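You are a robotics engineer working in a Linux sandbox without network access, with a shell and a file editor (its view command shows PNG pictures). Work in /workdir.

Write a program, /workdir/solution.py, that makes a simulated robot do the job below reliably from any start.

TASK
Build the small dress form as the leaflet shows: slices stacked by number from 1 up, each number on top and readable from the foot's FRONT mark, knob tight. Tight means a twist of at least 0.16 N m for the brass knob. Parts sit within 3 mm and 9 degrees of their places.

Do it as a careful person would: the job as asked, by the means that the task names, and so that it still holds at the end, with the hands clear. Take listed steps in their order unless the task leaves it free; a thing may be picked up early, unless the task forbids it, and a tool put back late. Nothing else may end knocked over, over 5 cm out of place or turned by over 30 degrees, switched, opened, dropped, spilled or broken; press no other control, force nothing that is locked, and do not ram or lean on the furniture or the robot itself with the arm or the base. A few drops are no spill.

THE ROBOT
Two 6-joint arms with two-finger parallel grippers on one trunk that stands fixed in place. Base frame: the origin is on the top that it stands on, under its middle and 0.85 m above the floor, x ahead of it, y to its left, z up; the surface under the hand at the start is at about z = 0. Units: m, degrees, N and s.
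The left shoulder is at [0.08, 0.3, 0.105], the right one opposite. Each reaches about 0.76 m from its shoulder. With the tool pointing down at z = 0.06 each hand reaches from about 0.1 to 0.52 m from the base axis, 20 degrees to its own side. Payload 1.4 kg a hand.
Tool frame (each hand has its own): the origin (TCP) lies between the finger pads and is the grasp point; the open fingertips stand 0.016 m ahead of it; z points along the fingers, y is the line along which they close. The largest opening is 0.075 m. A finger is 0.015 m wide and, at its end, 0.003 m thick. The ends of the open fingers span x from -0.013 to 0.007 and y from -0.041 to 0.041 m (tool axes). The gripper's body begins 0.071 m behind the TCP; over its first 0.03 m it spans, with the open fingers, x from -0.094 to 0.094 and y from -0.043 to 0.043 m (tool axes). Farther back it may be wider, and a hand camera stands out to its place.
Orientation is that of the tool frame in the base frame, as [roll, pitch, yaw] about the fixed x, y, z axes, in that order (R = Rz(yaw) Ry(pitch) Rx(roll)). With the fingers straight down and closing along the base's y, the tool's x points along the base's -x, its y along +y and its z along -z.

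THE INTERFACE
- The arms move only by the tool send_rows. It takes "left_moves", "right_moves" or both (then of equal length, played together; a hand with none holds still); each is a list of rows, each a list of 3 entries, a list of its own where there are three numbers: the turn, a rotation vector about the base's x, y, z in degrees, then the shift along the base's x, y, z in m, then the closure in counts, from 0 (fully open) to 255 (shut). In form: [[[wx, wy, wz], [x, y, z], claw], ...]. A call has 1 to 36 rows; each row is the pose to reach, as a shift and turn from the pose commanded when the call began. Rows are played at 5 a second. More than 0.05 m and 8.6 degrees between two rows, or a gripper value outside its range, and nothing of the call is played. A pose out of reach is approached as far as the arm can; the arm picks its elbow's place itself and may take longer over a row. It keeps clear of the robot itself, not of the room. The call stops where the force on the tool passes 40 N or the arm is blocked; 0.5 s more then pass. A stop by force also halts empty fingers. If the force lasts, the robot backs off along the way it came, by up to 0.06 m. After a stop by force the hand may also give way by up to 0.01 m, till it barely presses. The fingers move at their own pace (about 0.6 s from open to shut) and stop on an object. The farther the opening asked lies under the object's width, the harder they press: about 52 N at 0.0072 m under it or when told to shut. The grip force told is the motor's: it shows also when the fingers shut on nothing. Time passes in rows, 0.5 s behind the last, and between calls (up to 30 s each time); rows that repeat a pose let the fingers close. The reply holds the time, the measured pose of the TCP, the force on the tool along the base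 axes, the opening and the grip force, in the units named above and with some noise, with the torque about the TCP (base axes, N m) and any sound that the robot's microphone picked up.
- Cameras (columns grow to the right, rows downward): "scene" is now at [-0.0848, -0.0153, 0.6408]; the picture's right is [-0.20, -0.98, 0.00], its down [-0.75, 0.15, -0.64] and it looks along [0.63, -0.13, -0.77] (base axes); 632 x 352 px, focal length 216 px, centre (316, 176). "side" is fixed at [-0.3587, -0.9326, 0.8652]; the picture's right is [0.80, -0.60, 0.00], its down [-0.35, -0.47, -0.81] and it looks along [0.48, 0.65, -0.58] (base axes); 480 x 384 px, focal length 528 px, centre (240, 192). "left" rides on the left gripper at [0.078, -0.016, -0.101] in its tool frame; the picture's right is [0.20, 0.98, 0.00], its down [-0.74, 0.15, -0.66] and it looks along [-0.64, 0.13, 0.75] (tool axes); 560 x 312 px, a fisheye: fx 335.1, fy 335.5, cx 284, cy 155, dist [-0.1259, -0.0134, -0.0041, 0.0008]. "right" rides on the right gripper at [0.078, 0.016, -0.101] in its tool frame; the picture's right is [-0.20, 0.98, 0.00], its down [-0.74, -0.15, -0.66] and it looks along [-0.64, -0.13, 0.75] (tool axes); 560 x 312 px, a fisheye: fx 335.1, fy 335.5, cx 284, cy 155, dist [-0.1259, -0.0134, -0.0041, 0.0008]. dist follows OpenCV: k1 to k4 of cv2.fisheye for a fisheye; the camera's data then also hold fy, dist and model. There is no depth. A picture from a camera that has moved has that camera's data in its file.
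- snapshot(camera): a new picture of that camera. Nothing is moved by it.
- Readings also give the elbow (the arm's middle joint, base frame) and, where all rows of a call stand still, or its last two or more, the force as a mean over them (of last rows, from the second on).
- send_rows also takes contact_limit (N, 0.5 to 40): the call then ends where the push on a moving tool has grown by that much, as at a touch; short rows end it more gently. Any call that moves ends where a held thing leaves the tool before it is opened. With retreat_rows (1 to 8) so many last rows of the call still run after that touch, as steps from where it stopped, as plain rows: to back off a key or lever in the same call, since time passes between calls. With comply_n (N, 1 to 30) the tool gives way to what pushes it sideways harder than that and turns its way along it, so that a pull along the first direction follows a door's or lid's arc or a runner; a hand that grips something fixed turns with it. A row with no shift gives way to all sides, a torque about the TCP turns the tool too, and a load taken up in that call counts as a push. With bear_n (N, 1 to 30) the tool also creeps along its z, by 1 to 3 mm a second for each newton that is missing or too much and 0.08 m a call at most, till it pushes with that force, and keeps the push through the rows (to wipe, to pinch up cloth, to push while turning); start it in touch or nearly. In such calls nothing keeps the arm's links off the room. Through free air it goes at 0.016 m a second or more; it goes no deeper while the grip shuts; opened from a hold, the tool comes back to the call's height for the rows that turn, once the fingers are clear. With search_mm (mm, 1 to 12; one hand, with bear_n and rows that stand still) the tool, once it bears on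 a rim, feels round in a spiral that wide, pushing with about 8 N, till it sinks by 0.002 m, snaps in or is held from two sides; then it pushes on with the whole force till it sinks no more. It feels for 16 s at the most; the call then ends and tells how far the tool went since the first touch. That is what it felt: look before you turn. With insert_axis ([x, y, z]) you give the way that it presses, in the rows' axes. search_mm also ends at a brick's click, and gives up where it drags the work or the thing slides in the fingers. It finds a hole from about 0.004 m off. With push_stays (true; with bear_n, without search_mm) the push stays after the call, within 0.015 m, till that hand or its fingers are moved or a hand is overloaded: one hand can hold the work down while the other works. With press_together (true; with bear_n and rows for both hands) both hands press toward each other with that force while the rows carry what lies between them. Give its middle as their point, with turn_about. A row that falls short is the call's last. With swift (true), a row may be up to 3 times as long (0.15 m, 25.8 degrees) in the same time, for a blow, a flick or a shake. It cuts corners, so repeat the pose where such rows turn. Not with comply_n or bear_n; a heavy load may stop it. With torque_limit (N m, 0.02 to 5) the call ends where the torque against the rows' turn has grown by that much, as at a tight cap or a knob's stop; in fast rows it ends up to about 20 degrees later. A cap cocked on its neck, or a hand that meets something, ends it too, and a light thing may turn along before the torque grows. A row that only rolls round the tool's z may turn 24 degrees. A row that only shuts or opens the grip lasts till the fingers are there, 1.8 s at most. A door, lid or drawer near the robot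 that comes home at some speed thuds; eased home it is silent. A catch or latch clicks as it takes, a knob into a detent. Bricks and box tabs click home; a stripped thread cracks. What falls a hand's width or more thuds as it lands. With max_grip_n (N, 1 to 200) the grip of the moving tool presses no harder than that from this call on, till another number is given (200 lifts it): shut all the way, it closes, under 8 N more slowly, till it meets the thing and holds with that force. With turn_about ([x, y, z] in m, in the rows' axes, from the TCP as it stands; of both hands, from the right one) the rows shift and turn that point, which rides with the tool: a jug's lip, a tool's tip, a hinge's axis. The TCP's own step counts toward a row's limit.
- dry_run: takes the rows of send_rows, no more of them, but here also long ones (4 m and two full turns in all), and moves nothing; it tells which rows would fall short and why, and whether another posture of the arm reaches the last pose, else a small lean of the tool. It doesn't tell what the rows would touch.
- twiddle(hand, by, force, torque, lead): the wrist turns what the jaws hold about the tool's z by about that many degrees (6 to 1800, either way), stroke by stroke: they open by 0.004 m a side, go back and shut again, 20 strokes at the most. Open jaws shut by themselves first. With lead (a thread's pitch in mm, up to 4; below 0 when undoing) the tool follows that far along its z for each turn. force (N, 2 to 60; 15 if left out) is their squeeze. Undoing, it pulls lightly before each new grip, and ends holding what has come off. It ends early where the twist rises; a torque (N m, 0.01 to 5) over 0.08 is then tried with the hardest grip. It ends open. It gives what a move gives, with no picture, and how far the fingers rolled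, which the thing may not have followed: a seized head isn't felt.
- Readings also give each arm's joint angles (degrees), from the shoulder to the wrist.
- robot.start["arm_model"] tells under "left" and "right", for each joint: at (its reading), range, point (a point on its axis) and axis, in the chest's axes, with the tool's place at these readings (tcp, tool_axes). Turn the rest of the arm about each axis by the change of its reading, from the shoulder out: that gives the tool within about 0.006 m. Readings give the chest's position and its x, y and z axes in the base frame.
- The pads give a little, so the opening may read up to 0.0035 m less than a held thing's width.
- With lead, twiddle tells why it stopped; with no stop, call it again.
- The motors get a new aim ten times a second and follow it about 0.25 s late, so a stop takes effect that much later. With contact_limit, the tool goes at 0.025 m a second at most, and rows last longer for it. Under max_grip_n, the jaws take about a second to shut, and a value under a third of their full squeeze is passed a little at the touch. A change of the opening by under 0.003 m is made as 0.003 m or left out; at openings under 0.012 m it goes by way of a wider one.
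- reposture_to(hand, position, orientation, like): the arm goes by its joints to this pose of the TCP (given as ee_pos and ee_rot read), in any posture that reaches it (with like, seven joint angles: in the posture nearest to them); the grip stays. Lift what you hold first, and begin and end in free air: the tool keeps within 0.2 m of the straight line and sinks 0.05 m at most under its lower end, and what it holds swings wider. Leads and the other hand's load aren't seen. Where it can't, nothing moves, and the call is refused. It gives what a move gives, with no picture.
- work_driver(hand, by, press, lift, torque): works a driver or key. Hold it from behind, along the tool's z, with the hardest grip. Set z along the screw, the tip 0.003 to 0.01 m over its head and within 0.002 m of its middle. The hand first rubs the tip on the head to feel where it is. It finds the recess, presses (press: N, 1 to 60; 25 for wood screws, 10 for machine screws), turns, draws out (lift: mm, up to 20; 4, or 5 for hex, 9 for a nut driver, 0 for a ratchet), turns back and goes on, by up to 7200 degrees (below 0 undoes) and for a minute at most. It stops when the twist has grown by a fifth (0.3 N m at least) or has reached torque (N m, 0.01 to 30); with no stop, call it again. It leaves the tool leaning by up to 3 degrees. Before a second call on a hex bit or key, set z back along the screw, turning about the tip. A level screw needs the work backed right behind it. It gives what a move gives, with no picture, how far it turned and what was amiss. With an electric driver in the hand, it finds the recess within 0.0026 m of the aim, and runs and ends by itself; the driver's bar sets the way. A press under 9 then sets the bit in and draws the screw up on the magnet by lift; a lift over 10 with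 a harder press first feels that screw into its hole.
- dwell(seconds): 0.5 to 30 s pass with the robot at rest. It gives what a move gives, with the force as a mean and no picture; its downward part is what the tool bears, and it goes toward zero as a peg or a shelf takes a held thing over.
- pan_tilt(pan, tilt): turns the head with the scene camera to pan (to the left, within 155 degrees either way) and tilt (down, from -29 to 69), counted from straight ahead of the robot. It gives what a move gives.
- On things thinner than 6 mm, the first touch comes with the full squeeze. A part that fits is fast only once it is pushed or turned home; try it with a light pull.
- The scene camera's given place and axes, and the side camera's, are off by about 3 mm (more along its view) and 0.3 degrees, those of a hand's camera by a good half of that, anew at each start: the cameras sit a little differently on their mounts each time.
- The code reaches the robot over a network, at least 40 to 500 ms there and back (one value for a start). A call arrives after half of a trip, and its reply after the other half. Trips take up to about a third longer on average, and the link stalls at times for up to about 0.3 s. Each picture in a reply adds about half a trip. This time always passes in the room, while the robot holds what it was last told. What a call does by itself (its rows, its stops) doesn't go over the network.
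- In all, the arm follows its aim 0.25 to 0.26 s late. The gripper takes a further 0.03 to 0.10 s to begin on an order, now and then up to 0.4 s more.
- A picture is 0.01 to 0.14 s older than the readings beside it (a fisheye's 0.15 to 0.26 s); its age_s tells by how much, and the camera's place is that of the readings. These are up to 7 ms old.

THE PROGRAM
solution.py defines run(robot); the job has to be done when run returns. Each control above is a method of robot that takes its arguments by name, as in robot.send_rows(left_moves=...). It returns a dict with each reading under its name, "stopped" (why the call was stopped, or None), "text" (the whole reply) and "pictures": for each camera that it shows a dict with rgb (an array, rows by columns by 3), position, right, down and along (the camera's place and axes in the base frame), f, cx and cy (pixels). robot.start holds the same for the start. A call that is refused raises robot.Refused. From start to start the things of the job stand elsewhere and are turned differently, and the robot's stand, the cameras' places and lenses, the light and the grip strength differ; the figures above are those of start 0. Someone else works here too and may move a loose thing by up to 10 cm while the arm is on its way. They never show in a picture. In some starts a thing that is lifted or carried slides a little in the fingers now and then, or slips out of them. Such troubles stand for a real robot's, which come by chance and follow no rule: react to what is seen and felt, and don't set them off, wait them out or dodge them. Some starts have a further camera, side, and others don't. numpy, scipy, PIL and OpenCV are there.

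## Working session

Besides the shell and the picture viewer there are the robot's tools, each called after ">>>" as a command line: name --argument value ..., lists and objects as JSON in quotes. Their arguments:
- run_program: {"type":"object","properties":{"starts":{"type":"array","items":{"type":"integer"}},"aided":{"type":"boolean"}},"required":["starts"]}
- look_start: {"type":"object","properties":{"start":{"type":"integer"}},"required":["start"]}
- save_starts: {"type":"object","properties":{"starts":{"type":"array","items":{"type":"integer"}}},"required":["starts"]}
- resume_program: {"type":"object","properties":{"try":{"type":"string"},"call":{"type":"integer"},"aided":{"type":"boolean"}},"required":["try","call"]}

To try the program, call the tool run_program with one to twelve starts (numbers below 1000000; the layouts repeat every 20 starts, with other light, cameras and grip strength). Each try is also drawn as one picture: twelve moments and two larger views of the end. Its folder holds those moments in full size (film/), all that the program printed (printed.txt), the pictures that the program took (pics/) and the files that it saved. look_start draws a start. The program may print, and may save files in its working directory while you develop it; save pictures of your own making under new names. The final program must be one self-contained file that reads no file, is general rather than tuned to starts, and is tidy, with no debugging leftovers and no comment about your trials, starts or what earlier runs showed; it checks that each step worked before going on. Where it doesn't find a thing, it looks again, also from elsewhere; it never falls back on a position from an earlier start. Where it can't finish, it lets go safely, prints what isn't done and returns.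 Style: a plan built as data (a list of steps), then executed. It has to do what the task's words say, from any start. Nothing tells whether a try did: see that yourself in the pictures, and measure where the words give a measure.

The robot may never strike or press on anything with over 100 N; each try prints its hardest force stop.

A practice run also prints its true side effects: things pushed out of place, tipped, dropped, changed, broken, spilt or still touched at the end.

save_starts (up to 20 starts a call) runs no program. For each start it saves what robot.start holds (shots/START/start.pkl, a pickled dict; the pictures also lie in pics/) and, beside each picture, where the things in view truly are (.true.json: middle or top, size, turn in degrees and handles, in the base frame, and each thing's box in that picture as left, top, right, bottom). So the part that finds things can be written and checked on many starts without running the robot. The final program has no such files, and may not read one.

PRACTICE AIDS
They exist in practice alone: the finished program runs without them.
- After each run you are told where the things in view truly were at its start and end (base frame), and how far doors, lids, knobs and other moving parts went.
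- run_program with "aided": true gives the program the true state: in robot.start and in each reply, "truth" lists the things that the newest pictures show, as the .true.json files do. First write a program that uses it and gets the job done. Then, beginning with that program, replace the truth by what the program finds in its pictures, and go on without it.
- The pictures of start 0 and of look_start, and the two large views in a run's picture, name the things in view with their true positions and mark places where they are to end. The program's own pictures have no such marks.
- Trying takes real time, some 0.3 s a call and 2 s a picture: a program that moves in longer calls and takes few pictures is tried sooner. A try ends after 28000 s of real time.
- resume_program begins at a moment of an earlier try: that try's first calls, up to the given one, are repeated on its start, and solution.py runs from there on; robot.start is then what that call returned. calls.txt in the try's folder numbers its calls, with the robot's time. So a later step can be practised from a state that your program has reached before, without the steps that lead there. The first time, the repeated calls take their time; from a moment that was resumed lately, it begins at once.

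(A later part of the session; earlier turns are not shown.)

>>> run_program --starts '[13,102,103,104,107,109,116,118]' --aided true

```text
start 13: the program ran to its end; ended at 1009 s after 363 calls; force stops 0; side effects: df slice1 is still touched; picture: runs/024_start13/film.png
truly, at the start (base frame, m): dress form foot middle [0.274, -0.029, 0.018], turned -84.0 degrees; square spine middle [0.39, -0.427, 0.142], turned -90.0 degrees; thick column middle [0.364, -0.231, 0.023], turned 23.0 degrees; oval hem plate middle [0.305, -0.347, 0.013], turned -90.0 degrees; plywood slice middle [0.305, 0.289, 0.014], turned -90.0 degrees; plywood slice middle [0.222, -0.414, 0.014], turned -90.0 degrees; plywood slice middle [0.388, 0.38, 0.014], turned -90.0 degrees; plywood slice middle [0.222, 0.187, 0.014], turned -90.0 degrees; plywood slice middle [0.222, -0.317, 0.014], turned -90.0 degrees; plywood slice middle [0.222, 0.276, 0.014], turned -90.0 degrees; plywood slice middle [0.305, 0.389, 0.014], turned -90.0 degrees; plywood slice middle [0.305, 0.185, 0.014], turned -90.0 degrees; plywood slice middle [0.222, -0.225, 0.014], turned -90.0 degrees; plywood slice middle [0.388, 0.189, 0.014], turned -90.0 degrees; plywood slice middle [0.305, -0.234, 0.014], turned -90.0 degrees; plywood slice middle [0.222, 0.374, 0.014], turned -90.0 degrees
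truly, at the end (base frame, m): dress form foot middle [0.274, -0.029, 0.018], turned -84.0 degrees; square spine middle [0.276, -0.027, 0.142], turned 7.0 degrees; thick column middle [0.275, -0.028, 0.051], turned 6.0 degrees; oval hem plate middle [0.275, -0.028, 0.071], turned 96.0 degrees; plywood slice middle [0.275, -0.027, 0.311], turned -83.0 degrees; plywood slice middle [0.222, -0.415, 0.014], turned -90.0 degrees; plywood slice middle [0.388, 0.38, 0.014], turned -90.0 degrees; plywood slice middle [0.222, 0.187, 0.014], turned -90.0 degrees; plywood slice middle [0.222, -0.318, 0.014], turned -90.0 degrees; plywood slice middle [0.222, 0.276, 0.014], turned -90.0 degrees; plywood slice middle [0.305, 0.389, 0.014], turned -90.0 degrees; plywood slice middle [0.305, 0.185, 0.014], turned -90.0 degrees; plywood slice middle [0.222, -0.225, 0.014], turned -90.0 degrees; plywood slice middle [0.388, 0.189, 0.014], turned -90.0 degrees; plywood slice middle [0.305, -0.234, 0.014], turned -90.0 degrees; plywood slice middle [0.222, 0.374, 0.014], turned -90.0 degrees

start 102: the program ran to its end; ended at 3346 s after 1253 calls; force stops 0; side effects: df knob is still touched; picture: runs/024_start102/film.png
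truly, at the start (base frame, m): dress form foot middle [0.285, -0.02, 0.018], turned -90.0 degrees; square spine middle [0.39, -0.427, 0.142], turned -90.0 degrees; thick column middle [0.403, -0.197, 0.023], turned 99.0 degrees; oval hem plate middle [0.305, -0.347, 0.013], turned -90.0 degrees; plywood slice middle [0.305, 0.289, 0.014], turned -90.0 degrees; plywood slice middle [0.222, -0.414, 0.014], turned -90.0 degrees; plywood slice middle [0.406, 0.382, 0.014], turned 73.0 degrees; plywood slice middle [0.222, 0.187, 0.014], turned -90.0 degrees; plywood slice middle [0.222, -0.317, 0.014], turned -90.0 degrees; plywood slice middle [0.222, 0.276, 0.014], turned -90.0 degrees; plywood slice middle [0.305, 0.389, 0.014], turned -90.0 degrees; plywood slice middle [0.305, 0.185, 0.014], turned -90.0 degrees; plywood slice middle [0.222, -0.225, 0.014], turned -90.0 degrees; plywood slice middle [0.388, 0.189, 0.014], turned -90.0 degrees; plywood slice middle [0.305, -0.234, 0.014], turned -90.0 degrees; plywood slice middle [0.222, 0.374, 0.014], turned -90.0 degrees
truly, at the end (base frame, m): dress form foot middle [0.285, -0.02, 0.018], turned -90.0 degrees; square spine middle [0.286, -0.02, 0.142], turned 0.0 degrees; thick column middle [0.285, -0.02, 0.051], turned 0.0 degrees; oval hem plate middle [0.286, -0.02, 0.07], turned 90.0 degrees; plywood slice middle [0.287, -0.02, 0.081], turned -90.0 degrees; plywood slice middle [0.288, -0.02, 0.093], turned -90.0 degrees; plywood slice middle [0.288, -0.02, 0.105], turned -90.0 degrees; plywood slice middle [0.287, -0.02, 0.117], turned -90.0 degrees; plywood slice middle [0.286, -0.02, 0.128], turned -90.0 degrees; plywood slice middle [0.287, -0.02, 0.14], turned -90.0 degrees; plywood slice middle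 [0.286, -0.02, 0.152], turned -90.0 degrees; plywood slice middle [0.285, -0.02, 0.164], turned -90.0 degrees; plywood slice middle [0.283, -0.02, 0.176], turned -90.0 degrees; plywood slice middle [0.285, -0.02, 0.188], turned -90.0 degrees; plywood slice middle [0.287, -0.02, 0.2], turned -90.0 degrees; plywood slice middle [0.288, -0.02, 0.212], turned -90.0 degrees

start 103: the program ran to its end; ended at 3164 s after 1126 calls; force stops 0; side effects: none; picture: runs/024_start103/film.png
truly, at the start (base frame, m): dress form foot middle [0.274, -0.038, 0.018], turned -92.0 degrees; square spine middle [0.39, -0.427, 0.142], turned -90.0 degrees; thick column middle [0.39, -0.222, 0.023], turned -90.0 degrees; oval hem plate middle [0.305, -0.347, 0.013], turned -90.0 degrees; plywood slice middle [0.305, 0.289, 0.014], turned -90.0 degrees; plywood slice middle [0.222, -0.414, 0.014], turned -90.0 degrees; plywood slice middle [0.388, 0.38, 0.014], turned -90.0 degrees; plywood slice middle [0.222, 0.187, 0.014], turned -90.0 degrees; plywood slice middle [0.222, -0.317, 0.014], turned -90.0 degrees; plywood slice middle [0.222, 0.276, 0.014], turned -90.0 degrees; plywood slice middle [0.305, 0.389, 0.014], turned -90.0 degrees; plywood slice middle [0.305, 0.185, 0.014], turned -90.0 degrees; plywood slice middle [0.227, -0.212, 0.014], turned 0.0 degrees; plywood slice middle [0.404, 0.172, 0.014], turned 64.0 degrees; plywood slice middle [0.305, -0.234, 0.014], turned -90.0 degrees; plywood slice middle [0.222, 0.374, 0.014], turned -90.0 degrees
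truly, at the end (base frame, m): dress form foot middle [0.274, -0.038, 0.018], turned -92.0 degrees; square spine middle [0.274, -0.038, 0.142], turned -3.0 degrees; thick column middle [0.274, -0.038, 0.051], turned 88.0 degrees; oval hem plate middle [0.274, -0.038, 0.07], turned 88.0 degrees; plywood slice middle [0.275, -0.038, 0.081], turned -92.0 degrees; plywood slice middle [0.276, -0.038, 0.093], turned -92.0 degrees; plywood slice middle [0.276, -0.038, 0.105], turned -92.0 degrees; plywood slice middle [0.275, -0.038, 0.116], turned -92.0 degrees; plywood slice middle [0.274, -0.038, 0.128], turned -92.0 degrees; plywood slice middle [0.274, -0.038, 0.14], turned -92.0 degrees; plywood slice middle [0.273, -0.038, 0.152], turned -92.0 degrees; plywood slice middle [0.272, -0.038, 0.164], turned -92.0 degrees; plywood slice middle [0.27, -0.038, 0.176], turned -92.0 degrees; plywood slice middle [0.272, -0.037, 0.188], turned -92.0 degrees; plywood slice middle [0.274, -0.038, 0.2], turned -92.0 degrees; plywood slice middle [0.275, -0.038, 0.212], turned -93.0 degrees

start 104: the program ran to its end; ended at 1140 s after 480 calls; force stops 0; side effects: none; picture: runs/024_start104/film.png
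truly, at the start (base frame, m): dress form foot middle [0.271, -0.032, 0.018], turned -89.0 degrees; square spine middle [0.39, -0.427, 0.142], turned -90.0 degrees; thick column middle [0.42, -0.213, 0.023], turned -15.0 degrees; oval hem plate middle [0.305, -0.347, 0.013], turned -90.0 degrees; plywood slice middle [0.294, 0.286, 0.014], turned -91.0 degrees; plywood slice middle [0.222, -0.414, 0.014], turned -90.0 degrees; plywood slice middle [0.379, 0.375, 0.014], turned -91.0 degrees; plywood slice middle [0.208, 0.186, 0.014], turned -91.0 degrees; plywood slice middle [0.222, -0.317, 0.014], turned -90.0 degrees; plywood slice middle [0.21, 0.275, 0.014], turned -91.0 degrees; plywood slice middle [0.296, 0.386, 0.014], turned -91.0 degrees; plywood slice middle [0.291, 0.182, 0.014], turned -91.0 degrees; plywood slice middle [0.222, -0.225, 0.014], turned -90.0 degrees; plywood slice middle [0.374, 0.184, 0.014], turned -91.0 degrees; plywood slice middle [0.305, -0.234, 0.014], turned -90.0 degrees; plywood slice middle [0.213, 0.373, 0.014], turned -91.0 degrees
truly, at the end (base frame, m): dress form foot middle [0.271, -0.032, 0.018], turned -89.0 degrees; square spine middle [0.271, -0.031, 0.142], turned 1.0 degrees; thick column middle [0.271, -0.031, 0.051], turned -89.0 degrees; oval hem plate middle [0.271, -0.031, 0.07], turned 91.0 degrees; plywood slice middle [0.272, -0.031, 0.081], turned -89.0 degrees; plywood slice middle [0.149, 0.029, 0.029], turned 136.0 degrees; plywood slice middle [0.379, 0.375, 0.014], turned -91.0 degrees; plywood slice middle [0.208, 0.186, 0.014], turned -91.0 degrees; plywood slice middle [0.222, -0.318, 0.014], turned -90.0 degrees; plywood slice middle [0.21, 0.275, 0.014], turned -91.0 degrees; plywood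 slice middle [0.296, 0.386, 0.014], turned -91.0 degrees; plywood slice middle [0.291, 0.182, 0.014], turned -91.0 degrees; plywood slice middle [0.222, -0.225, 0.014], turned -90.0 degrees; plywood slice middle [0.374, 0.184, 0.014], turned -91.0 degrees; plywood slice middle [0.305, -0.234, 0.014], turned -90.0 degrees; plywood slice middle [0.213, 0.373, 0.014], turned -91.0 degrees

start 107: the program ran to its end; ended at 518 s after 206 calls; force stops 0; side effects: none; picture: runs/024_start107/film.png
truly, at the start (base frame, m): dress form foot middle [0.272, -0.024, 0.018], turned -88.0 degrees; square spine middle [0.39, -0.427, 0.142], turned -90.0 degrees; thick column middle [0.438, -0.447, 0.02], turned 25.0 degrees; oval hem plate middle [0.305, -0.347, 0.013], turned -90.0 degrees; plywood slice middle [0.305, 0.289, 0.014], turned -90.0 degrees; plywood slice middle [0.222, -0.414, 0.014], turned -90.0 degrees; plywood slice middle [0.388, 0.38, 0.014], turned -90.0 degrees; plywood slice middle [0.222, 0.187, 0.014], turned -90.0 degrees; plywood slice middle [0.222, -0.317, 0.014], turned -90.0 degrees; plywood slice middle [0.222, 0.276, 0.014], turned -90.0 degrees; plywood slice middle [0.305, 0.389, 0.014], turned -90.0 degrees; plywood slice middle [0.305, 0.185, 0.014], turned -90.0 degrees; plywood slice middle [0.222, -0.225, 0.014], turned -90.0 degrees; plywood slice middle [0.388, 0.189, 0.014], turned -90.0 degrees; plywood slice middle [0.305, -0.234, 0.014], turned -90.0 degrees; plywood slice middle [0.222, 0.374, 0.014], turned -90.0 degrees
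truly, at the end (base frame, m): dress form foot middle [0.272, -0.024, 0.018], turned -88.0 degrees; square spine middle [0.272, -0.024, 0.142], turned 2.0 degrees; thick column middle [0.438, -0.448, 0.02], turned 25.0 degrees; oval hem plate middle [0.305, -0.347, 0.013], turned -90.0 degrees; plywood slice middle [0.305, 0.289, 0.014], turned -90.0 degrees; plywood slice middle [0.222, -0.415, 0.014], turned -90.0 degrees; plywood slice middle [0.388, 0.38, 0.014], turned -90.0 degrees; plywood slice middle [0.222, 0.187, 0.014], turned -90.0 degrees; plywood slice middle [0.222, -0.318, 0.014], turned -90.0 degrees; plywood slice middle [0.222, 0.276, 0.014], turned -90.0 degrees; plywood slice middle [0.305, 0.389, 0.014], turned -90.0 degrees; plywood slice middle [0.305, 0.185, 0.014], turned -90.0 degrees; plywood slice middle [0.222, -0.225, 0.014], turned -90.0 degrees; plywood slice middle [0.388, 0.189, 0.014], turned -90.0 degrees; plywood slice middle [0.305, -0.234, 0.014], turned -90.0 degrees; plywood slice middle [0.222, 0.374, 0.014], turned -90.0 degrees

start 109: the program ran to its end; ended at 2193 s after 866 calls; force stops 0; side effects: none; picture: runs/024_start109/film.png
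truly, at the start (base frame, m): dress form foot middle [0.285, -0.02, 0.018], turned -90.0 degrees; square spine middle [0.399, -0.42, 0.142], turned -88.0 degrees; thick column middle [0.372, -0.204, 0.023], turned 45.0 degrees; oval hem plate middle [0.311, -0.343, 0.013], turned -88.0 degrees; plywood slice middle [0.305, 0.289, 0.014], turned -90.0 degrees; plywood slice middle [0.231, -0.413, 0.014], turned -88.0 degrees; plywood slice middle [0.388, 0.38, 0.014], turned -90.0 degrees; plywood slice middle [0.222, 0.187, 0.014], turned -90.0 degrees; plywood slice middle [0.228, -0.316, 0.014], turned -88.0 degrees; plywood slice middle [0.222, 0.276, 0.014], turned -90.0 degrees; plywood slice middle [0.305, 0.389, 0.014], turned -90.0 degrees; plywood slice middle [0.305, 0.185, 0.014], turned -90.0 degrees; plywood slice middle [0.225, -0.224, 0.014], turned -88.0 degrees; plywood slice middle [0.388, 0.189, 0.014], turned -90.0 degrees; plywood slice middle [0.308, -0.23, 0.014], turned -88.0 degrees; plywood slice middle [0.222, 0.374, 0.014], turned -90.0 degrees
truly, at the end (base frame, m): dress form foot middle [0.285, -0.02, 0.018], turned -90.0 degrees; square spine middle [0.283, -0.017, 0.142], turned 0.0 degrees; thick column middle [0.284, -0.019, 0.051], turned -90.0 degrees; oval hem plate middle [0.284, -0.019, 0.07], turned 90.0 degrees; plywood slice middle [0.285, -0.019, 0.081], turned -90.0 degrees; plywood slice middle [0.286, -0.018, 0.093], turned -90.0 degrees; plywood slice middle [0.285, -0.018, 0.105], turned -90.0 degrees; plywood slice middle [0.284, -0.018, 0.116], turned -90.0 degrees; plywood slice middle [0.283, -0.017, 0.128], turned -90.0 degrees; plywood slice middle [0.283, -0.017, 0.14], turned -90.0 degrees; plywood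 slice middle [0.281, -0.017, 0.152], turned -90.0 degrees; plywood slice middle [0.28, -0.017, 0.164], turned -90.0 degrees; plywood slice middle [0.278, -0.016, 0.176], turned -90.0 degrees; plywood slice middle [0.388, 0.189, 0.014], turned -90.0 degrees; plywood slice middle [0.308, -0.23, 0.014], turned -88.0 degrees; plywood slice middle [0.222, 0.374, 0.014], turned -90.0 degrees

start 116: the program ran to its end; ended at 522 s after 200 calls; force stops 0; side effects: none; picture: runs/024_start116/film.png
truly, at the start (base frame, m): dress form foot middle [0.276, -0.037, 0.018], turned -91.0 degrees; square spine middle [0.39, -0.427, 0.142], turned -90.0 degrees; thick column middle [0.346, -0.452, 0.023], turned 12.0 degrees; oval hem plate middle [0.305, -0.347, 0.013], turned -90.0 degrees; plywood slice middle [0.305, 0.289, 0.014], turned -90.0 degrees; plywood slice middle [0.222, -0.414, 0.014], turned -90.0 degrees; plywood slice middle [0.4, 0.38, 0.014], turned -10.0 degrees; plywood slice middle [0.222, 0.187, 0.014], turned -90.0 degrees; plywood slice middle [0.202, -0.325, 0.014], turned 0.0 degrees; plywood slice middle [0.222, 0.276, 0.014], turned -90.0 degrees; plywood slice middle [0.305, 0.389, 0.014], turned -90.0 degrees; plywood slice middle [0.305, 0.185, 0.014], turned -90.0 degrees; plywood slice middle [0.222, -0.225, 0.014], turned -90.0 degrees; plywood slice middle [0.388, 0.189, 0.014], turned -90.0 degrees; plywood slice middle [0.305, -0.234, 0.014], turned -90.0 degrees; plywood slice middle [0.212, 0.355, 0.014], turned 160.0 degrees
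truly, at the end (base frame, m): dress form foot middle [0.276, -0.037, 0.018], turned -91.0 degrees; square spine middle [0.276, -0.037, 0.142], turned 0.0 degrees; thick column middle [0.346, -0.452, 0.023], turned 12.0 degrees; oval hem plate middle [0.305, -0.347, 0.013], turned -90.0 degrees; plywood slice middle [0.305, 0.289, 0.014], turned -90.0 degrees; plywood slice middle [0.222, -0.414, 0.014], turned -90.0 degrees; plywood slice middle [0.4, 0.38, 0.014], turned -10.0 degrees; plywood slice middle [0.222, 0.187, 0.014], turned -90.0 degrees; plywood slice middle [0.202, -0.325, 0.014], turned 0.0 degrees; plywood slice middle [0.222, 0.276, 0.014], turned -90.0 degrees; plywood slice middle [0.305, 0.389, 0.014], turned -90.0 degrees; plywood slice middle [0.305, 0.185, 0.014], turned -90.0 degrees; plywood slice middle [0.222, -0.225, 0.014], turned -90.0 degrees; plywood slice middle [0.388, 0.189, 0.014], turned -90.0 degrees; plywood slice middle [0.305, -0.234, 0.014], turned -90.0 degrees; plywood slice middle [0.212, 0.355, 0.014], turned 160.0 degrees

start 118: the program ran to its end; ended at 3285 s after 1223 calls; force stops 0; side effects: none; picture: runs/024_start118/film.png
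truly, at the start (base frame, m): dress form foot middle [0.285, -0.02, 0.018], turned -90.0 degrees; square spine middle [0.39, -0.427, 0.142], turned -90.0 degrees; thick column middle [0.439, -0.285, 0.02], turned 18.0 degrees; oval hem plate middle [0.305, -0.347, 0.013], turned -90.0 degrees; plywood slice middle [0.305, 0.289, 0.014], turned -90.0 degrees; plywood slice middle [0.222, -0.414, 0.014], turned -90.0 degrees; plywood slice middle [0.388, 0.38, 0.014], turned -90.0 degrees; plywood slice middle [0.222, 0.187, 0.014], turned -90.0 degrees; plywood slice middle [0.222, -0.317, 0.014], turned -90.0 degrees; plywood slice middle [0.222, 0.276, 0.014], turned -90.0 degrees; plywood slice middle [0.305, 0.389, 0.014], turned -90.0 degrees; plywood slice middle [0.305, 0.185, 0.014], turned -90.0 degrees; plywood slice middle [0.222, -0.225, 0.014], turned -90.0 degrees; plywood slice middle [0.401, 0.193, 0.014], turned -177.0 degrees; plywood slice middle [0.305, -0.234, 0.014], turned -90.0 degrees; plywood slice middle [0.222, 0.374, 0.014], turned -90.0 degrees
truly, at the end (base frame, m): dress form foot middle [0.285, -0.02, 0.018], turned -90.0 degrees; square spine middle [0.285, -0.017, 0.142], turned 0.0 degrees; thick column middle [0.285, -0.019, 0.051], turned -90.0 degrees; oval hem plate middle [0.285, -0.019, 0.07], turned 90.0 degrees; plywood slice middle [0.286, -0.019, 0.081], turned -90.0 degrees; plywood slice middle [0.287, -0.018, 0.093], turned -90.0 degrees; plywood slice middle [0.287, -0.018, 0.105], turned -90.0 degrees; plywood slice middle [0.286, -0.018, 0.116], turned -90.0 degrees; plywood slice middle [0.285, -0.018, 0.128], turned -90.0 degrees; plywood slice middle [0.285, -0.017, 0.14], turned -90.0 degrees; plywood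 slice middle [0.284, -0.017, 0.152], turned -90.0 degrees; plywood slice middle [0.283, -0.017, 0.164], turned -90.0 degrees; plywood slice middle [0.281, -0.017, 0.176], turned -91.0 degrees; plywood slice middle [0.283, -0.016, 0.188], turned -91.0 degrees; plywood slice middle [0.285, -0.016, 0.2], turned -90.0 degrees; plywood slice middle [0.286, -0.016, 0.212], turned -91.0 degrees
```

```bash
cd /workdir; ls runs | tail -20; for d in runs/024_*; do echo "=== $d"; grep -nE "TROUBLE|GAVE UP|DONE|Traceback|Error" $d/out.txt | head -20; done
```

```text
017_start109
017_start111
017_start116
017_start118
018_start103
018_start118
018_start13
019_start13
020_start13
021_start13
022_start13
023_start13
024_start102
024_start103
024_start104
024_start107
024_start109
024_start116
024_start118
024_start13
=== runs/024_start102
108:TROUBLE #312 the hem did not go onto the spine
592:TROUBLE #1190 the cap did not go onto the spine
628:DONE 3345.5
=== runs/024_start103
298:TROUBLE #641 the fingers missed the slice 7
504:TROUBLE #1027 the fingers did not get around the neck
543:TROUBLE #1099 the fingers did not get around the cap
550:TROUBLE #1111 the fingers did not get around the cap
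557:TROUBLE #1123 the fingers did not get around the cap
559:GAVE UP
=== runs/024_start104
108:TROUBLE #301 the right arm was stopped
150:TROUBLE #459 the fingers did not get around the slice 2
156:TROUBLE #468 the fingers did not get around the slice 2
162:TROUBLE #477 the fingers did not get around the slice 2
164:GAVE UP
=== runs/024_start107
28:TROUBLE #150 the right arm was stopped
43:TROUBLE #191 the fingers did not get around the column
50:TROUBLE #203 the fingers did not get around the column
52:GAVE UP
=== runs/024_start109
26:TROUBLE #152 the fingers did not get around the knob
404:TROUBLE #839 the fingers did not get around the slice 10
411:TROUBLE #851 the fingers did not get around the slice 10
418:TROUBLE #863 the fingers did not get around the slice 10
420:GAVE UP
=== runs/024_start116
34:TROUBLE #171 the fingers did not get around the column
41:TROUBLE #184 the fingers did not get around the column
48:TROUBLE #197 the fingers did not get around the column
50:GAVE UP
=== runs/024_start118
86:TROUBLE #256 the hem stuck on the spine
428:TROUBLE #875 the fingers did not get around the slice 11
498:TROUBLE #1010 the slice 12 did not go onto the spine
552:TROUBLE #1104 the fingers did not get around the neck
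587:TROUBLE #1196 the fingers did not get around the cap
594:TROUBLE #1208 the fingers did not get around the cap
601:TROUBLE #1220 the fingers did not get around the cap
603:GAVE UP
=== runs/024_start13
136:TROUBLE #361 the slice 1 stuck on the spine
139:Traceback (most recent call last):
149:Traceback (most recent call last):
157:    print('TROUBLE #%d' % COUNT[0], trouble); b.call('snapshot', camera='scene'); checkpoint(b, (B, i)); B.recover()
```

```bash
cd /workdir; wc -l src/*.py dev/harness.py dev/e17.py; cat dev/build.sh; cat dev/harness.py; cat dev/e17.py
```

```text
  108 src/10_geometry.py
  289 src/20_arm.py
  107 src/30_calibration.py
  205 src/40_fitting.py
  128 src/45_finding.py
  127 src/50_planning.py
  208 src/60_handling.py
  240 src/70_building.py
   73 dev/harness.py
   19 dev/e17.py
 1504 total
#!/bin/sh
# build.sh [run call]
cd /workdir
{ cat src/*.py dev/harness.py; if [ -n "$1" ]; then echo "RESUME = ('$1', $2)"; else echo "RESUME = None"; fi; cat dev/${3:-e17}.py; } > solution.py
python -m pyflakes solution.py 2>/dev/null; python -c "import ast;ast.parse(open('solution.py').read())"


# ---- development harness (not part of the final program)
import pickle, time, traceback, os
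np.set_printoptions(precision=2, suppress=True, linewidth=220)
_out = open('out.txt', 'w'); LOG = []; TRUTH = {}; COUNT = [0]
_print = print
def print(*a):
    _out.write(' '.join(str(x) for x in a) + '\n'); _out.flush()
_call = Bot.call
def _logged(self, control, **kw):
    r = _call(self, control, **kw); COUNT[0] += 1
    if 'truth' in r: TRUTH['now'] = r['truth']
    if r.get('stopped'): print('   !! stop', COUNT[0], r['stopped'])
    for k in r:
        if k not in TRUTH['keys'] and k not in ('taken', 'truth') and 'joints allow' not in k and 'mean force' not in k: print('   !! note', COUNT[0], k, ':', str(r[k])[:200])
    LOG.append(('call', COUNT[0], control, {k: v for k, v in r.items() if k not in ('pictures', 'text')}))
    if control == 'snapshot' and kw['camera'] in ('scene', 'side'):
        LOG.append(('fixed', COUNT[0], kw['camera'], {k: v for k, v in r['pictures'][kw['camera']].items() if k != 'rgb'}))
    return r
Bot.call = _logged
_look = Arm.look
def _looked(self, *a, **k):
    v = _look(self, *a, **k)
    LOG.append(('view', COUNT[0], self.name, dict(links=v.joints, width=self.width(), errors=self.errors.copy())))
    return v
Arm.look = _looked
def state(arm, tag=''):
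    r = arm.bot.reading; p, R = arm.pose(); pa, Ra = arm.true.forward(arm.aim)
    print(tag, '#%d' % COUNT[0], 't', r['time'], arm.name, 'at', p * 1e3, 'err', (p - pa) * 1e3, np.degrees(rotvec(R @ Ra.T)), 'F', r[arm.name + '_force'], r[arm.name + '_moment'], 'w', r[arm.name + '_gripper_width'], r[arm.name + '_grasp_force'])
def truth(i, tag='', quiet=False):
    t = TRUTH['now'][i]
    if not quiet: print('   truth', tag, t['name'], t['centre'], t['yaw'], t['tilt'])
    return np.array(t['centre']), t['yaw']
class _P(pickle.Pickler):
    def persistent_id(self, o):
        if isinstance(o, type) and globals().get(o.__name__) is o and o.__module__ == __name__: return o.__name__
class _U(pickle.Unpickler):
    def persistent_load(self, n): return globals()[n]
_follow = Arm.follow
def _followed(self, aims, settle=False, **k):
    _follow(self, aims, settle, **k)
    if settle: LOG.append(('settle', COUNT[0], self.name, dict(aim=self.aim, command=self.command, motors=self.motors(), joints=self.joints(), load=self.load)))
Arm.follow = _followed
def checkpoint(bot, extra=None):
    robot, bot.robot = bot.robot, None
    with open('state%04d.pkl' % COUNT[0], 'wb') as f: _P(f).dump((bot, extra, COUNT[0], LOG[0]))
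    bot.robot = robot
    print('== checkpoint', COUNT[0])
def restore(robot, run, call):
    bot, extra, COUNT[0], LOG[0] = _U(open('/workdir/runs/%s/state%04d.pkl' % (run, call), 'rb')).load()
    TRUTH['keys'] = set(LOG[0][1])
    bot.robot = robot
    return bot, extra
def guarded(f):
    def run(robot):
        TRUTH['now'] = robot.start.get('truth'); TRUTH['keys'] = set(robot.start)
        LOG.append(('start', {k: v for k, v in robot.start.items()}))
        try: f(robot)
        except Exception: print(traceback.format_exc())
        finally: pickle.dump(LOG, open('log.pkl', 'wb'))
    return run
CAL = {13: ([0,-0.22,0.31,3.5,-0.72,-4.53,-0.96,1.18,0.02,0.12,-0.21,0.01,17.8,-1.46,-6.51,0.1,-1.09], [0.01,0.5,-0.36,0.38,0.87,-0.13,-1.05,-0.33,-1.19,-0.04,-0.19,0.01,2.06,2.73,-2.28,0.1,-1.1]),
       10: ([0.01,0.37,-0.65,-1.56,1.43,0.68,1.78,-1.34,-3.52,0.11,-0.22,0.04,-7.27,-3.44,-2.74,0.1,-1.1], [0.01,0.36,-0.17,0.19,2.02,0.81,0.35,2.07,-4.16,0.04,-0.19,-0.07,1.99,5.3,-2.24,0.1,-1.1])}
def calibrated(robot):
    b = Bot(robot); n = 13 if robot.start['truth'][0]['yaw'] == -84 else 10
    for a, e in zip((b.left, b.right), CAL[n]): a.correct(np.array(e, float))
    return b
NAMES = ['foot', 'spine', 'column', 'hem'] + ['slice %d' % i for i in range(1, 13)]
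def note(*a, thing=None, held=None):
    print('#%d' % COUNT[0], *a)
    t = thing if thing is not None else held
    if t is not None: LOG.append(('fit', COUNT[0], a[0], dict(name=t.name, p=t.p, R=t.R, held=held is not None, bare=getattr(t, 'bare', 0), parts=[(x.name, x.p, x.R) for x in getattr(t, 'parts', ())])))
def steps(b, B, first):
    for i, step in list(enumerate(PLAN))[first:]:
        for attempt in range(3):
            print('STEP', i, step, b.reading['time'])
            try:
                getattr(B, step[0])(*step[1:]); break
            except Trouble as trouble:
                print('TROUBLE #%d' % COUNT[0], trouble); b.call('snapshot', camera='scene'); checkpoint(b, (B, i)); B.recover()
        else:
            return print('GAVE UP')
        checkpoint(b, (B, i + 1))
    print('DONE', b.reading['time'])
@guarded
def run(robot):
    if RESUME:
        b, (B, i) = restore(robot, *RESUME)
    else:
        b = Bot(robot); B = Builder(b); i = 0
    steps(b, B, i)
```

```bash
cd /workdir; cat src/10_geometry.py src/20_arm.py
```

```text
import copy

import cv2
import numpy as np
from scipy import sparse
from scipy.sparse.csgraph import connected_components
from scipy.spatial.transform import Rotation

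UP = np.array([0.0, 0.0, 1.0])


# ---------------------------------------------------------------- geometry

def skew(v):
    """Cross-product matrices of one or many vectors."""
    k = np.zeros(np.shape(v)[:-1] + (3, 3))
    k[..., 0, 1], k[..., 0, 2], k[..., 1, 2] = -v[..., 2], v[..., 1], -v[..., 0]
    return k - np.swapaxes(k, -1, -2)


def turn(vector):
    """Rotation matrices of one or many rotation vectors in radians."""
    return Rotation.from_rotvec(vector).as_matrix()


def rotvec(matrix):
    return Rotation.from_matrix(matrix).as_rotvec()


def yawed(degrees):
    return turn(np.radians(degrees)[..., None] * UP)


def yaw_of(matrix):
    return np.degrees(np.arctan2(matrix[..., 1, 0], matrix[..., 0, 0]))


def wrap(degrees, period=360.0):
    return (degrees + period / 2) % period - period / 2


def tool(heading, lean):
    """Tool axes for fingers that lean from straight down toward a heading and close level."""
    return yawed(heading) @ turn(np.radians(lean)[..., None] * [0, -1, 0]) @ np.diag([-1.0, 1.0, -1.0])


def ahead(heading):
    return yawed(heading)[..., 0]


def combinations(*values):
    """One flat array for each list of values, together running through all their combinations."""
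    return [a.ravel().astype(float) for a in np.meshgrid(*values, indexing="ij")]


def unit(v):
    return v / np.linalg.norm(v, axis=-1, keepdims=True)


class View:
    """A picture with its lens and the camera's place (p) and axes (columns of R)."""

    def __init__(self, picture):
        self.rgb = picture["rgb"]
        self.p = np.array(picture["position"], float)
        axes = np.array([picture["right"], picture["down"], picture["along"]]).T
        self.R = Rotation.from_matrix(axes).as_matrix()
        self.f = np.array([picture["f"], picture.get("fy", picture["f"])])
        self.centre = np.array([picture["cx"], picture["cy"]])
        self.dist = np.array(picture["dist"]) if picture.get("model") == "fisheye" else None
        self.free = np.ones(self.rgb.shape[:2], np.uint8)

    def sample(self, pixels):
        """Colours at a two-dimensional array of pixel places."""
        return cv2.remap(self.rgb, pixels.astype(np.float32), None, cv2.INTER_LINEAR).astype(np.float32)

    def sees(self, points):
        """Which points lie in the picture and not behind the hand's own fingers."""
        column, row = np.moveaxis(np.round(self.project(points)).astype(int), -1, 0)
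        height, width = self.free.shape
        inside = (column > 3) & (column < width - 4) & (row > 3) & (row < height - 4)
        return inside & (self.free[row * inside, column * inside] > 0)

    def quality(self, points):
        """From 0 to 1, how steeply and closely points are seen."""
        way = self.p - points
        return self.sees(points) * unit(way)[..., 2] ** 3 * np.minimum(1, 0.2 / np.linalg.norm(way, axis=-1))

    def bend(self, angle):
        if self.dist is None:
            return np.tan(np.minimum(angle, 1.5))
        return angle * np.polyval(np.r_[self.dist[::-1], 1.0], angle * angle)

    def project(self, points):
        local = (points - self.p) @ self.R
        side = np.maximum(np.hypot(local[..., 0], local[..., 1]), 1e-12)
        angle = np.minimum(np.arctan2(side, local[..., 2]), 1.35)
        return local[..., :2] * (self.bend(angle) / side)[..., None] * self.f + self.centre

    def rays(self, pixels):
        """Unit rays through pixels, in the camera's own axes."""
        flat = (pixels - self.centre) / self.f
        radius = np.maximum(np.hypot(flat[..., 0], flat[..., 1]), 1e-12)
        angles = np.linspace(0, 1.35, 2000)
        angle = np.interp(radius, self.bend(angles), angles)
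        return np.concatenate([flat * (np.sin(angle) / radius)[..., None], np.cos(angle)[..., None]], -1)


# ---------------------------------------------------------------- the arms

JOINTS = [0, 1, 3, 4, 5, 6]
FRICTION = np.array([0.48, 1.05, 1.05, 1.15, 1.0, 0.85])      # degrees that a joint trails its aim
PLAY = np.array([0.17, 0.057, 0.017, 0.02, 0.11, 0.074])      # degrees that a link trails its motor
SAG = np.array([0.0, 0.05, 0.08, 0.15, 0.45, 0.0])            # degrees per N m of weight
DROOP = np.array([0.0, 0.16, 0.27, 0.0, 0.0, 0.0])            # degrees that a motor rests off its aim
STIFFNESS = np.radians([80.0, 80.0, 80.0, 10.0, 10.0, 10.0])  # N m per degree
ROCKING = np.array([1, -1, 1, -1, 1, 1]) * FRICTION
OPEN = 0.075
LINK = 0.048

# What calibration finds: joint offsets (degrees), the camera's shift (mm) and turn (degrees) on its
# mount, and the arm's shift (mm) and tilt (degrees) on the trunk; usual values and their spread.
ERROR_MEAN = np.r_[np.zeros(15), 0.1, -1.1]
ERROR_SPREAD = np.array([0.4] + [2.0] * 5 + [1.5] * 3 + [0.2] * 3 + [20.0] * 3 + [0.2] * 2)

# Balls (x, y, z, radius) that cover the hand, in tool axes; a finger's y counts from its pad.
FINGER = np.array([[0, 2, 10, 6], [-3, 4, -3, 8], [-6, 6, -18, 11], [-20, 6, -22, 10], [-8, 10, -38, 14],
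                   [-32, 10, -40, 14], [-10, 14, -58, 17], [-42, 14, -58, 17], [-75, 14, -60, 16]]) * 1e-3
PALM = np.array([[-15, -22, -82, 23], [-15, 22, -82, 23], [-72, -22, -84, 23], [-72, 22, -84, 23],
                 [-44, 0, -110, 34], [-44, 0, -145, 34], [-44, 0, -180, 34],
                 [15, 8, -120, 14], [50, 13, -117, 14], [88, 18, -112, 18]]) * 1e-3

# Corners of what the hand hides from its own camera.
FINGER_HULL = np.array([[6, 0, 16], [6, 3, 16], [-7, 0, 16], [-7, 3, 16], [7, 0, -60], [7, 29, -52], [7, 29, -62],
                        [-55, 0, -43], [-60, 24, -48], [-80, 0, -60], [-90, 24, -60]]) * 1e-3
PALM_HULL = np.array([[x, y, z] for x in (8, -90) for y in (-50, 50) for z in (-66, -95)]) * 1e-3


class Trouble(Exception):
    """A step did not work."""


class Chain:
    """Kinematics of six joints, given by their axes at the angles zero."""

    def __init__(self, zero, points, axes, tcp, tool_axes):
        self.zero, self.points, self.axes, self.tcp, self.tool_axes = zero, points, axes, tcp, tool_axes

    def corrected(self, errors):
        tilt = turn(np.radians([errors[15], errors[16], 0]))
        shift = self.points[0] - tilt @ self.points[0] + errors[12:15] * 1e-3
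        return Chain(self.zero - errors[:6], self.points @ tilt.T + shift, self.axes @ tilt.T,
                     tilt @ self.tcp + shift, tilt @ self.tool_axes)

    def frames(self, q):
        """Tool pose, joint axes and points on them, for one set of joint angles or many."""
        angles, k = np.radians(q - self.zero)[..., None, None], skew(self.axes)
        steps = np.eye(3) + np.sin(angles) * k + (1 - np.cos(angles)) * (k @ k)
        R, t, axes, points = np.eye(3), np.zeros(np.shape(q)[:-1] + (3,)), [], []
        for i, (axis, point) in enumerate(zip(self.axes, self.points)):
            points.append(R @ point + t)
            R = R @ steps[..., i, :, :]
            axes.append(R @ axis)
            t = points[-1] - R @ point
        return R @ self.tcp + t, R @ self.tool_axes, np.stack(axes, -2), np.stack(points, -2)

    def forward(self, q):
        return self.frames(q)[:2]

    def azimuth(self, p):
        return np.degrees(np.arctan2(p[..., 1] - self.points[0, 1], p[..., 0] - self.points[0, 0]))

    def solve(self, p, R, q=None):
        """Joint angles of one or many tool poses; not a number where there are none."""
        if q is None:
            q = np.zeros(p.shape[:-1] + (6,)) + [0, 5, 90, 55, 90, 0]
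            q[..., 0] = self.azimuth(p - 0.17 * R[..., 2]) * np.sign(self.axes[0, 2])
            q[..., 5] = yaw_of(R @ self.forward(q)[1].swapaxes(-1, -2)) * np.sign(self.axes[5, 2])
        for _ in range(16):
            at, turned, axes, points = self.frames(q)
            error = np.concatenate([p - at, 0.2 * rotvec(R @ turned.swapaxes(-1, -2))], -1)
            solved = np.abs(error).max(-1, keepdims=True) < 2e-6
            if solved.all():
                break
            rates = np.concatenate([np.cross(axes, at[..., None, :] - points), 0.2 * axes], -1)
            step = np.linalg.solve(rates @ rates.swapaxes(-1, -2) + 1e-6 * np.eye(6), rates @ error[..., None])[..., 0]
            q = q + np.degrees(step / np.maximum(1, np.abs(step).max(-1, keepdims=True) / 0.45))
        return np.where(solved, q, np.nan)


class Arm:
    """One arm: its calibration, and moves given as true poses of the tool."""

    def __init__(self, bot, name):
        self.bot, self.name = bot, name
        model, chest = bot.reading["arm_model"][name], np.array(bot.reading["chest position"])
        self.model = Chain(np.array(model["at"])[JOINTS], np.array(model["point"])[JOINTS] + chest,
                           unit(np.array(model["axis"])[JOINTS]), np.array(model["tcp"]) + chest,
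                           Rotation.from_matrix(np.array(model["tool_axes"]).T).as_matrix())
        self.limits = np.array(model["range"])[JOINTS]
        self.range = self.limits[:, 0] + [5, 5, 5, 5, 25, 5], self.limits[:, 1] - [5, 5, 5, 5, 25, 5]
        self.side = np.sign(self.model.points[0, 1])
        p, R = self.read_pose()
        camera = View(bot.reading["pictures"][name])
        self.mount = R.T @ (camera.p - p), R.T @ camera.R
        self.claw, self.load = 0, 0.0
        self.held = self.origin = self.way_out = None
        self.command = self.motors()
        self.aim = self.joints()
        self.anchor = self.aim, p
        self.correct(ERROR_MEAN)
        self.eye = self.placed(camera, self.aim, OPEN)

    def correct(self, errors):
        self.errors, self.true = errors, self.model.corrected(errors)

    def room(self, q):
        """Degrees left to the nearest joint limit."""
        return np.nan_to_num(np.minimum(q - self.limits[:, 0], self.limits[:, 1] - q), nan=-90).min(-1)

    def balls(self, qs, width):
        """Middles and radii of balls that cover the hand, what it holds and the arm, at many joint angles."""
        p, R, axes, points = self.true.frames(qs)
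        finger = FINGER + [0, width / 2, 0, 0]
        hand = np.vstack([finger, finger * [1, -1, 1, 1], PALM * [1, -self.side, 1, 1]])
        if self.held is not None:
            hand = np.vstack([hand, self.held.balls()])
        links = np.concatenate([[points[:, 4] - 0.02 * axes[:, 4]], np.linspace(points[:, 2], points[:, 3], 6),
                                [0.8 * points[:, 2] + 0.2 * points[:, 1]]]).swapaxes(0, 1)
        return (np.concatenate([p[:, None] + hand[:, :3] @ R.swapaxes(1, 2), links], 1),
                np.r_[hand[:, 3], np.full(links.shape[1], LINK)])

    def weight(self, q):
        """Torque of the arm's own weight about each joint."""
        p, R, axes, points = self.model.frames(q)
        masses = [(1, 1.3, (points[1] + points[2]) / 2), (2, 0.9, (points[2] + points[3]) / 2),
                  (3, 0.45, points[4]), (5, 0.9, p - R @ [0.044, 0, 0.1])]
        return sum((np.arange(6) <= joint) * (axes * np.cross(centre - points, -9.81 * mass * UP)).sum(1)
                   for joint, mass, centre in masses)

    def effort(self, q, force, at=(0, 0, 0)):
        """Degrees to add to the joints' aims so that a point of the tool exerts a force."""
        p, R, axes, points = self.true.frames(q)
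        return np.cross(axes, p + R @ at - points) @ force / STIFFNESS

    def read_pose(self):
        reading = self.bot.reading
        return (np.array(reading[self.name + "_ee_pos"]),
                Rotation.from_euler("xyz", reading[self.name + "_ee_rot"], degrees=True).as_matrix())

    def motors(self):
        rough = np.array(self.bot.reading[self.name + "_joint angles"])[JOINTS]
        fine = self.model.solve(*self.read_pose(), rough)
        return fine if np.abs(fine - rough).max() < 0.6 else rough

    def joints(self):
        """Joint angles behind the gears."""
        q = self.motors()
        return q + SAG * self.weight(q) - PLAY * np.clip((self.command - q) / FRICTION, -1, 1)

    def pose(self):
        return self.true.forward(self.joints())

    def holding(self, p, R):
        """The tool's pose that gives the held thing a pose."""
        axes = R @ self.held.R.T
        return p - axes @ self.held.p, axes

    def carried(self):
        """The held thing, placed in the base frame."""
        return self.held.moved(*self.pose())

    def width(self):
        return self.bot.reading[self.name + "_gripper_width"]

    def camera(self, q, errors):
        p, R = self.model.corrected(errors).forward(q)
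        return p + R @ (self.mount[0] + errors[6:9] * 1e-3), R @ turn(np.radians(errors[9:12])) @ self.mount[1]

    def rows(self, a, b):
        """Motor angles from a to b in steps that one row can make."""
        (p0, R0), (p1, R1) = self.model.forward(a), self.model.forward(b)
        if np.linalg.norm(p1 - p0) < 0.048 and np.degrees(np.linalg.norm(rotvec(R1 @ R0.T))) < 8.4:
            return [b]
        return self.rows(a, (a + b) / 2) + self.rows((a + b) / 2, b)

    def send(self, commands, **options):
        """Play motor angles as rows; False if the robot stopped short."""
        commands = np.clip(commands, self.limits[:, 0] + 0.3, self.limits[:, 1] - 0.3)
        rows = [q for a, b in zip([self.command, *commands], commands) for q in self.rows(a, b)]
        for batch in np.array_split(rows, (len(rows) + 35) // 36):
            p0, R0 = self.model.forward(self.command)
            moves = [[np.degrees(rotvec(R @ R0.T)).tolist(), (p - p0).tolist(), self.claw]
                     for p, R in map(self.model.forward, batch)]
            reply = self.bot.call("send_rows", **{self.name + "_moves": moves}, **options)
            self.command = batch[-1]
            if reply["stopped"] or any("out of reach" in key for key in reply):
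                self.command = self.motors()
                self.aim = self.joints()
                return False
        return True

    def play(self, aims, extras):
        """Run through joint aims, each with an extra in degrees, bearing the load in the hand."""
        commands = [q - DROOP - SAG * self.weight(q) + self.effort(q, self.load * UP) + extra
                    for q, extra in zip(aims, extras)]
        if not self.send(commands):
            raise Trouble("the %s arm was stopped" % self.name)
        self.aim = aims[-1]

    def line(self, p, R, step, start=None):
        """Joint aims along a straight line of the tool, step metres a row."""
        q = self.aim if start is None else start
        p0, R0 = self.true.forward(q)
        spin = rotvec(R @ R0.T)
        count = int(max(np.linalg.norm(p - p0) / step, np.linalg.norm(spin) * 0.22 / step)) + 1
        aims = []
        for share in np.arange(1, count + 1) / count:
            q = self.true.solve(p0 + (p - p0) * share, turn(spin * share) @ R0, q)
            if self.room(q) < 0:
                raise Trouble("the %s hand cannot reach" % self.name)
            aims.append(q)
        return aims

    def follow(self, aims, settle=False):
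        """Run through aims, leading each joint by its friction; settle rocks the friction out at the end."""
        lead, extras, last = np.zeros(6), [], self.aim
        for q in aims:
            lead = np.clip(lead + (q - last) * 6, -FRICTION, FRICTION)
            extras.append(lead)
            last = q
        extras += [0.85 * lead, 0.7 * lead]
        if settle:
            extras += rocking(np.linspace(1.3, 0.55, 18)) + [np.zeros(6)]
        self.play(list(aims) + [last] * (len(extras) - len(aims)), extras)

    def move(self, p, R, step=0.03, settle=False):
        self.follow(self.line(p, R, step), settle)

    def bear(self, aims, force=(0, 0, 0), at=(0, 0, 0), linger=3):
        """Run through aims, rocking the joints, while a point of the tool exerts a force."""
        aims = list(aims) + [aims[-1]] * (linger + 1)
        extras = rocking([1.0] * (len(aims) - 1) + [0])
        self.play(aims, [self.effort(q, force, at) + extra for q, extra in zip(aims, extras)])

    def lower(self, pose, levels, lag):
        """Lower the hand through levels until it lags so far behind; gives the level that it got to."""
        for level in levels:
            p, R = pose(level)
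            self.bear(self.line(p, R, max(np.linalg.norm(p - self.pose()[0]) / 8, 0.001)))
            behind = (self.pose()[0] - p)[2]
            note("   lower %.1f behind %.1f" % (level * 1e3, behind * 1e3), (self.pose()[0] - p)[:2] * 1e3)
            if behind > lag:
                break
        return level + behind

    def grip(self, width, rows=3, **options):
        """Open or shut the fingers where the hand is."""
        self.claw = int(round(255 * (1 - min(width, OPEN) / OPEN)))
        self.send([self.command] * rows, **options)
        return self.width()

    def look(self):
        view = View(self.bot.call("snapshot", camera=self.name)["pictures"][self.name])
        return self.placed(view, self.joints(), self.width())

    def placed(self, view, q, width):
        """A view of this hand's camera with its calibrated place and the fingers masked."""
        view.joints, (view.p, view.R) = q, self.camera(q, self.errors)
        p, R = self.true.forward(q)
        finger = FINGER_HULL + [0, width / 2, 0]
        for corners in (finger, finger * [1, -1, 1], PALM_HULL):
            corners = np.linspace(corners[:, None], corners[None], 5).reshape(-1, 3)
            cv2.fillConvexPoly(view.free, cv2.convexHull(view.project(p + corners @ R.T).astype(np.int32)), 0)
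        view.free = cv2.erode(view.free, np.ones((9, 9)))
        return view


def rocking(sizes):
    """Extras that rock every joint to and fro by so many times its friction."""
    return [(-1) ** (i // 2) * size * ROCKING for i, size in enumerate(sizes)]


class Bot:
    """The robot with its latest readings."""

    def __init__(self, robot):
        self.robot, self.reading = robot, robot.start
        self.left, self.right = Arm(self, "left"), Arm(self, "right")

    def call(self, control, **arguments):
        reply = getattr(self.robot, control)(**arguments)
        if "left_ee_pos" in reply:
            self.reading = reply
        return reply
```

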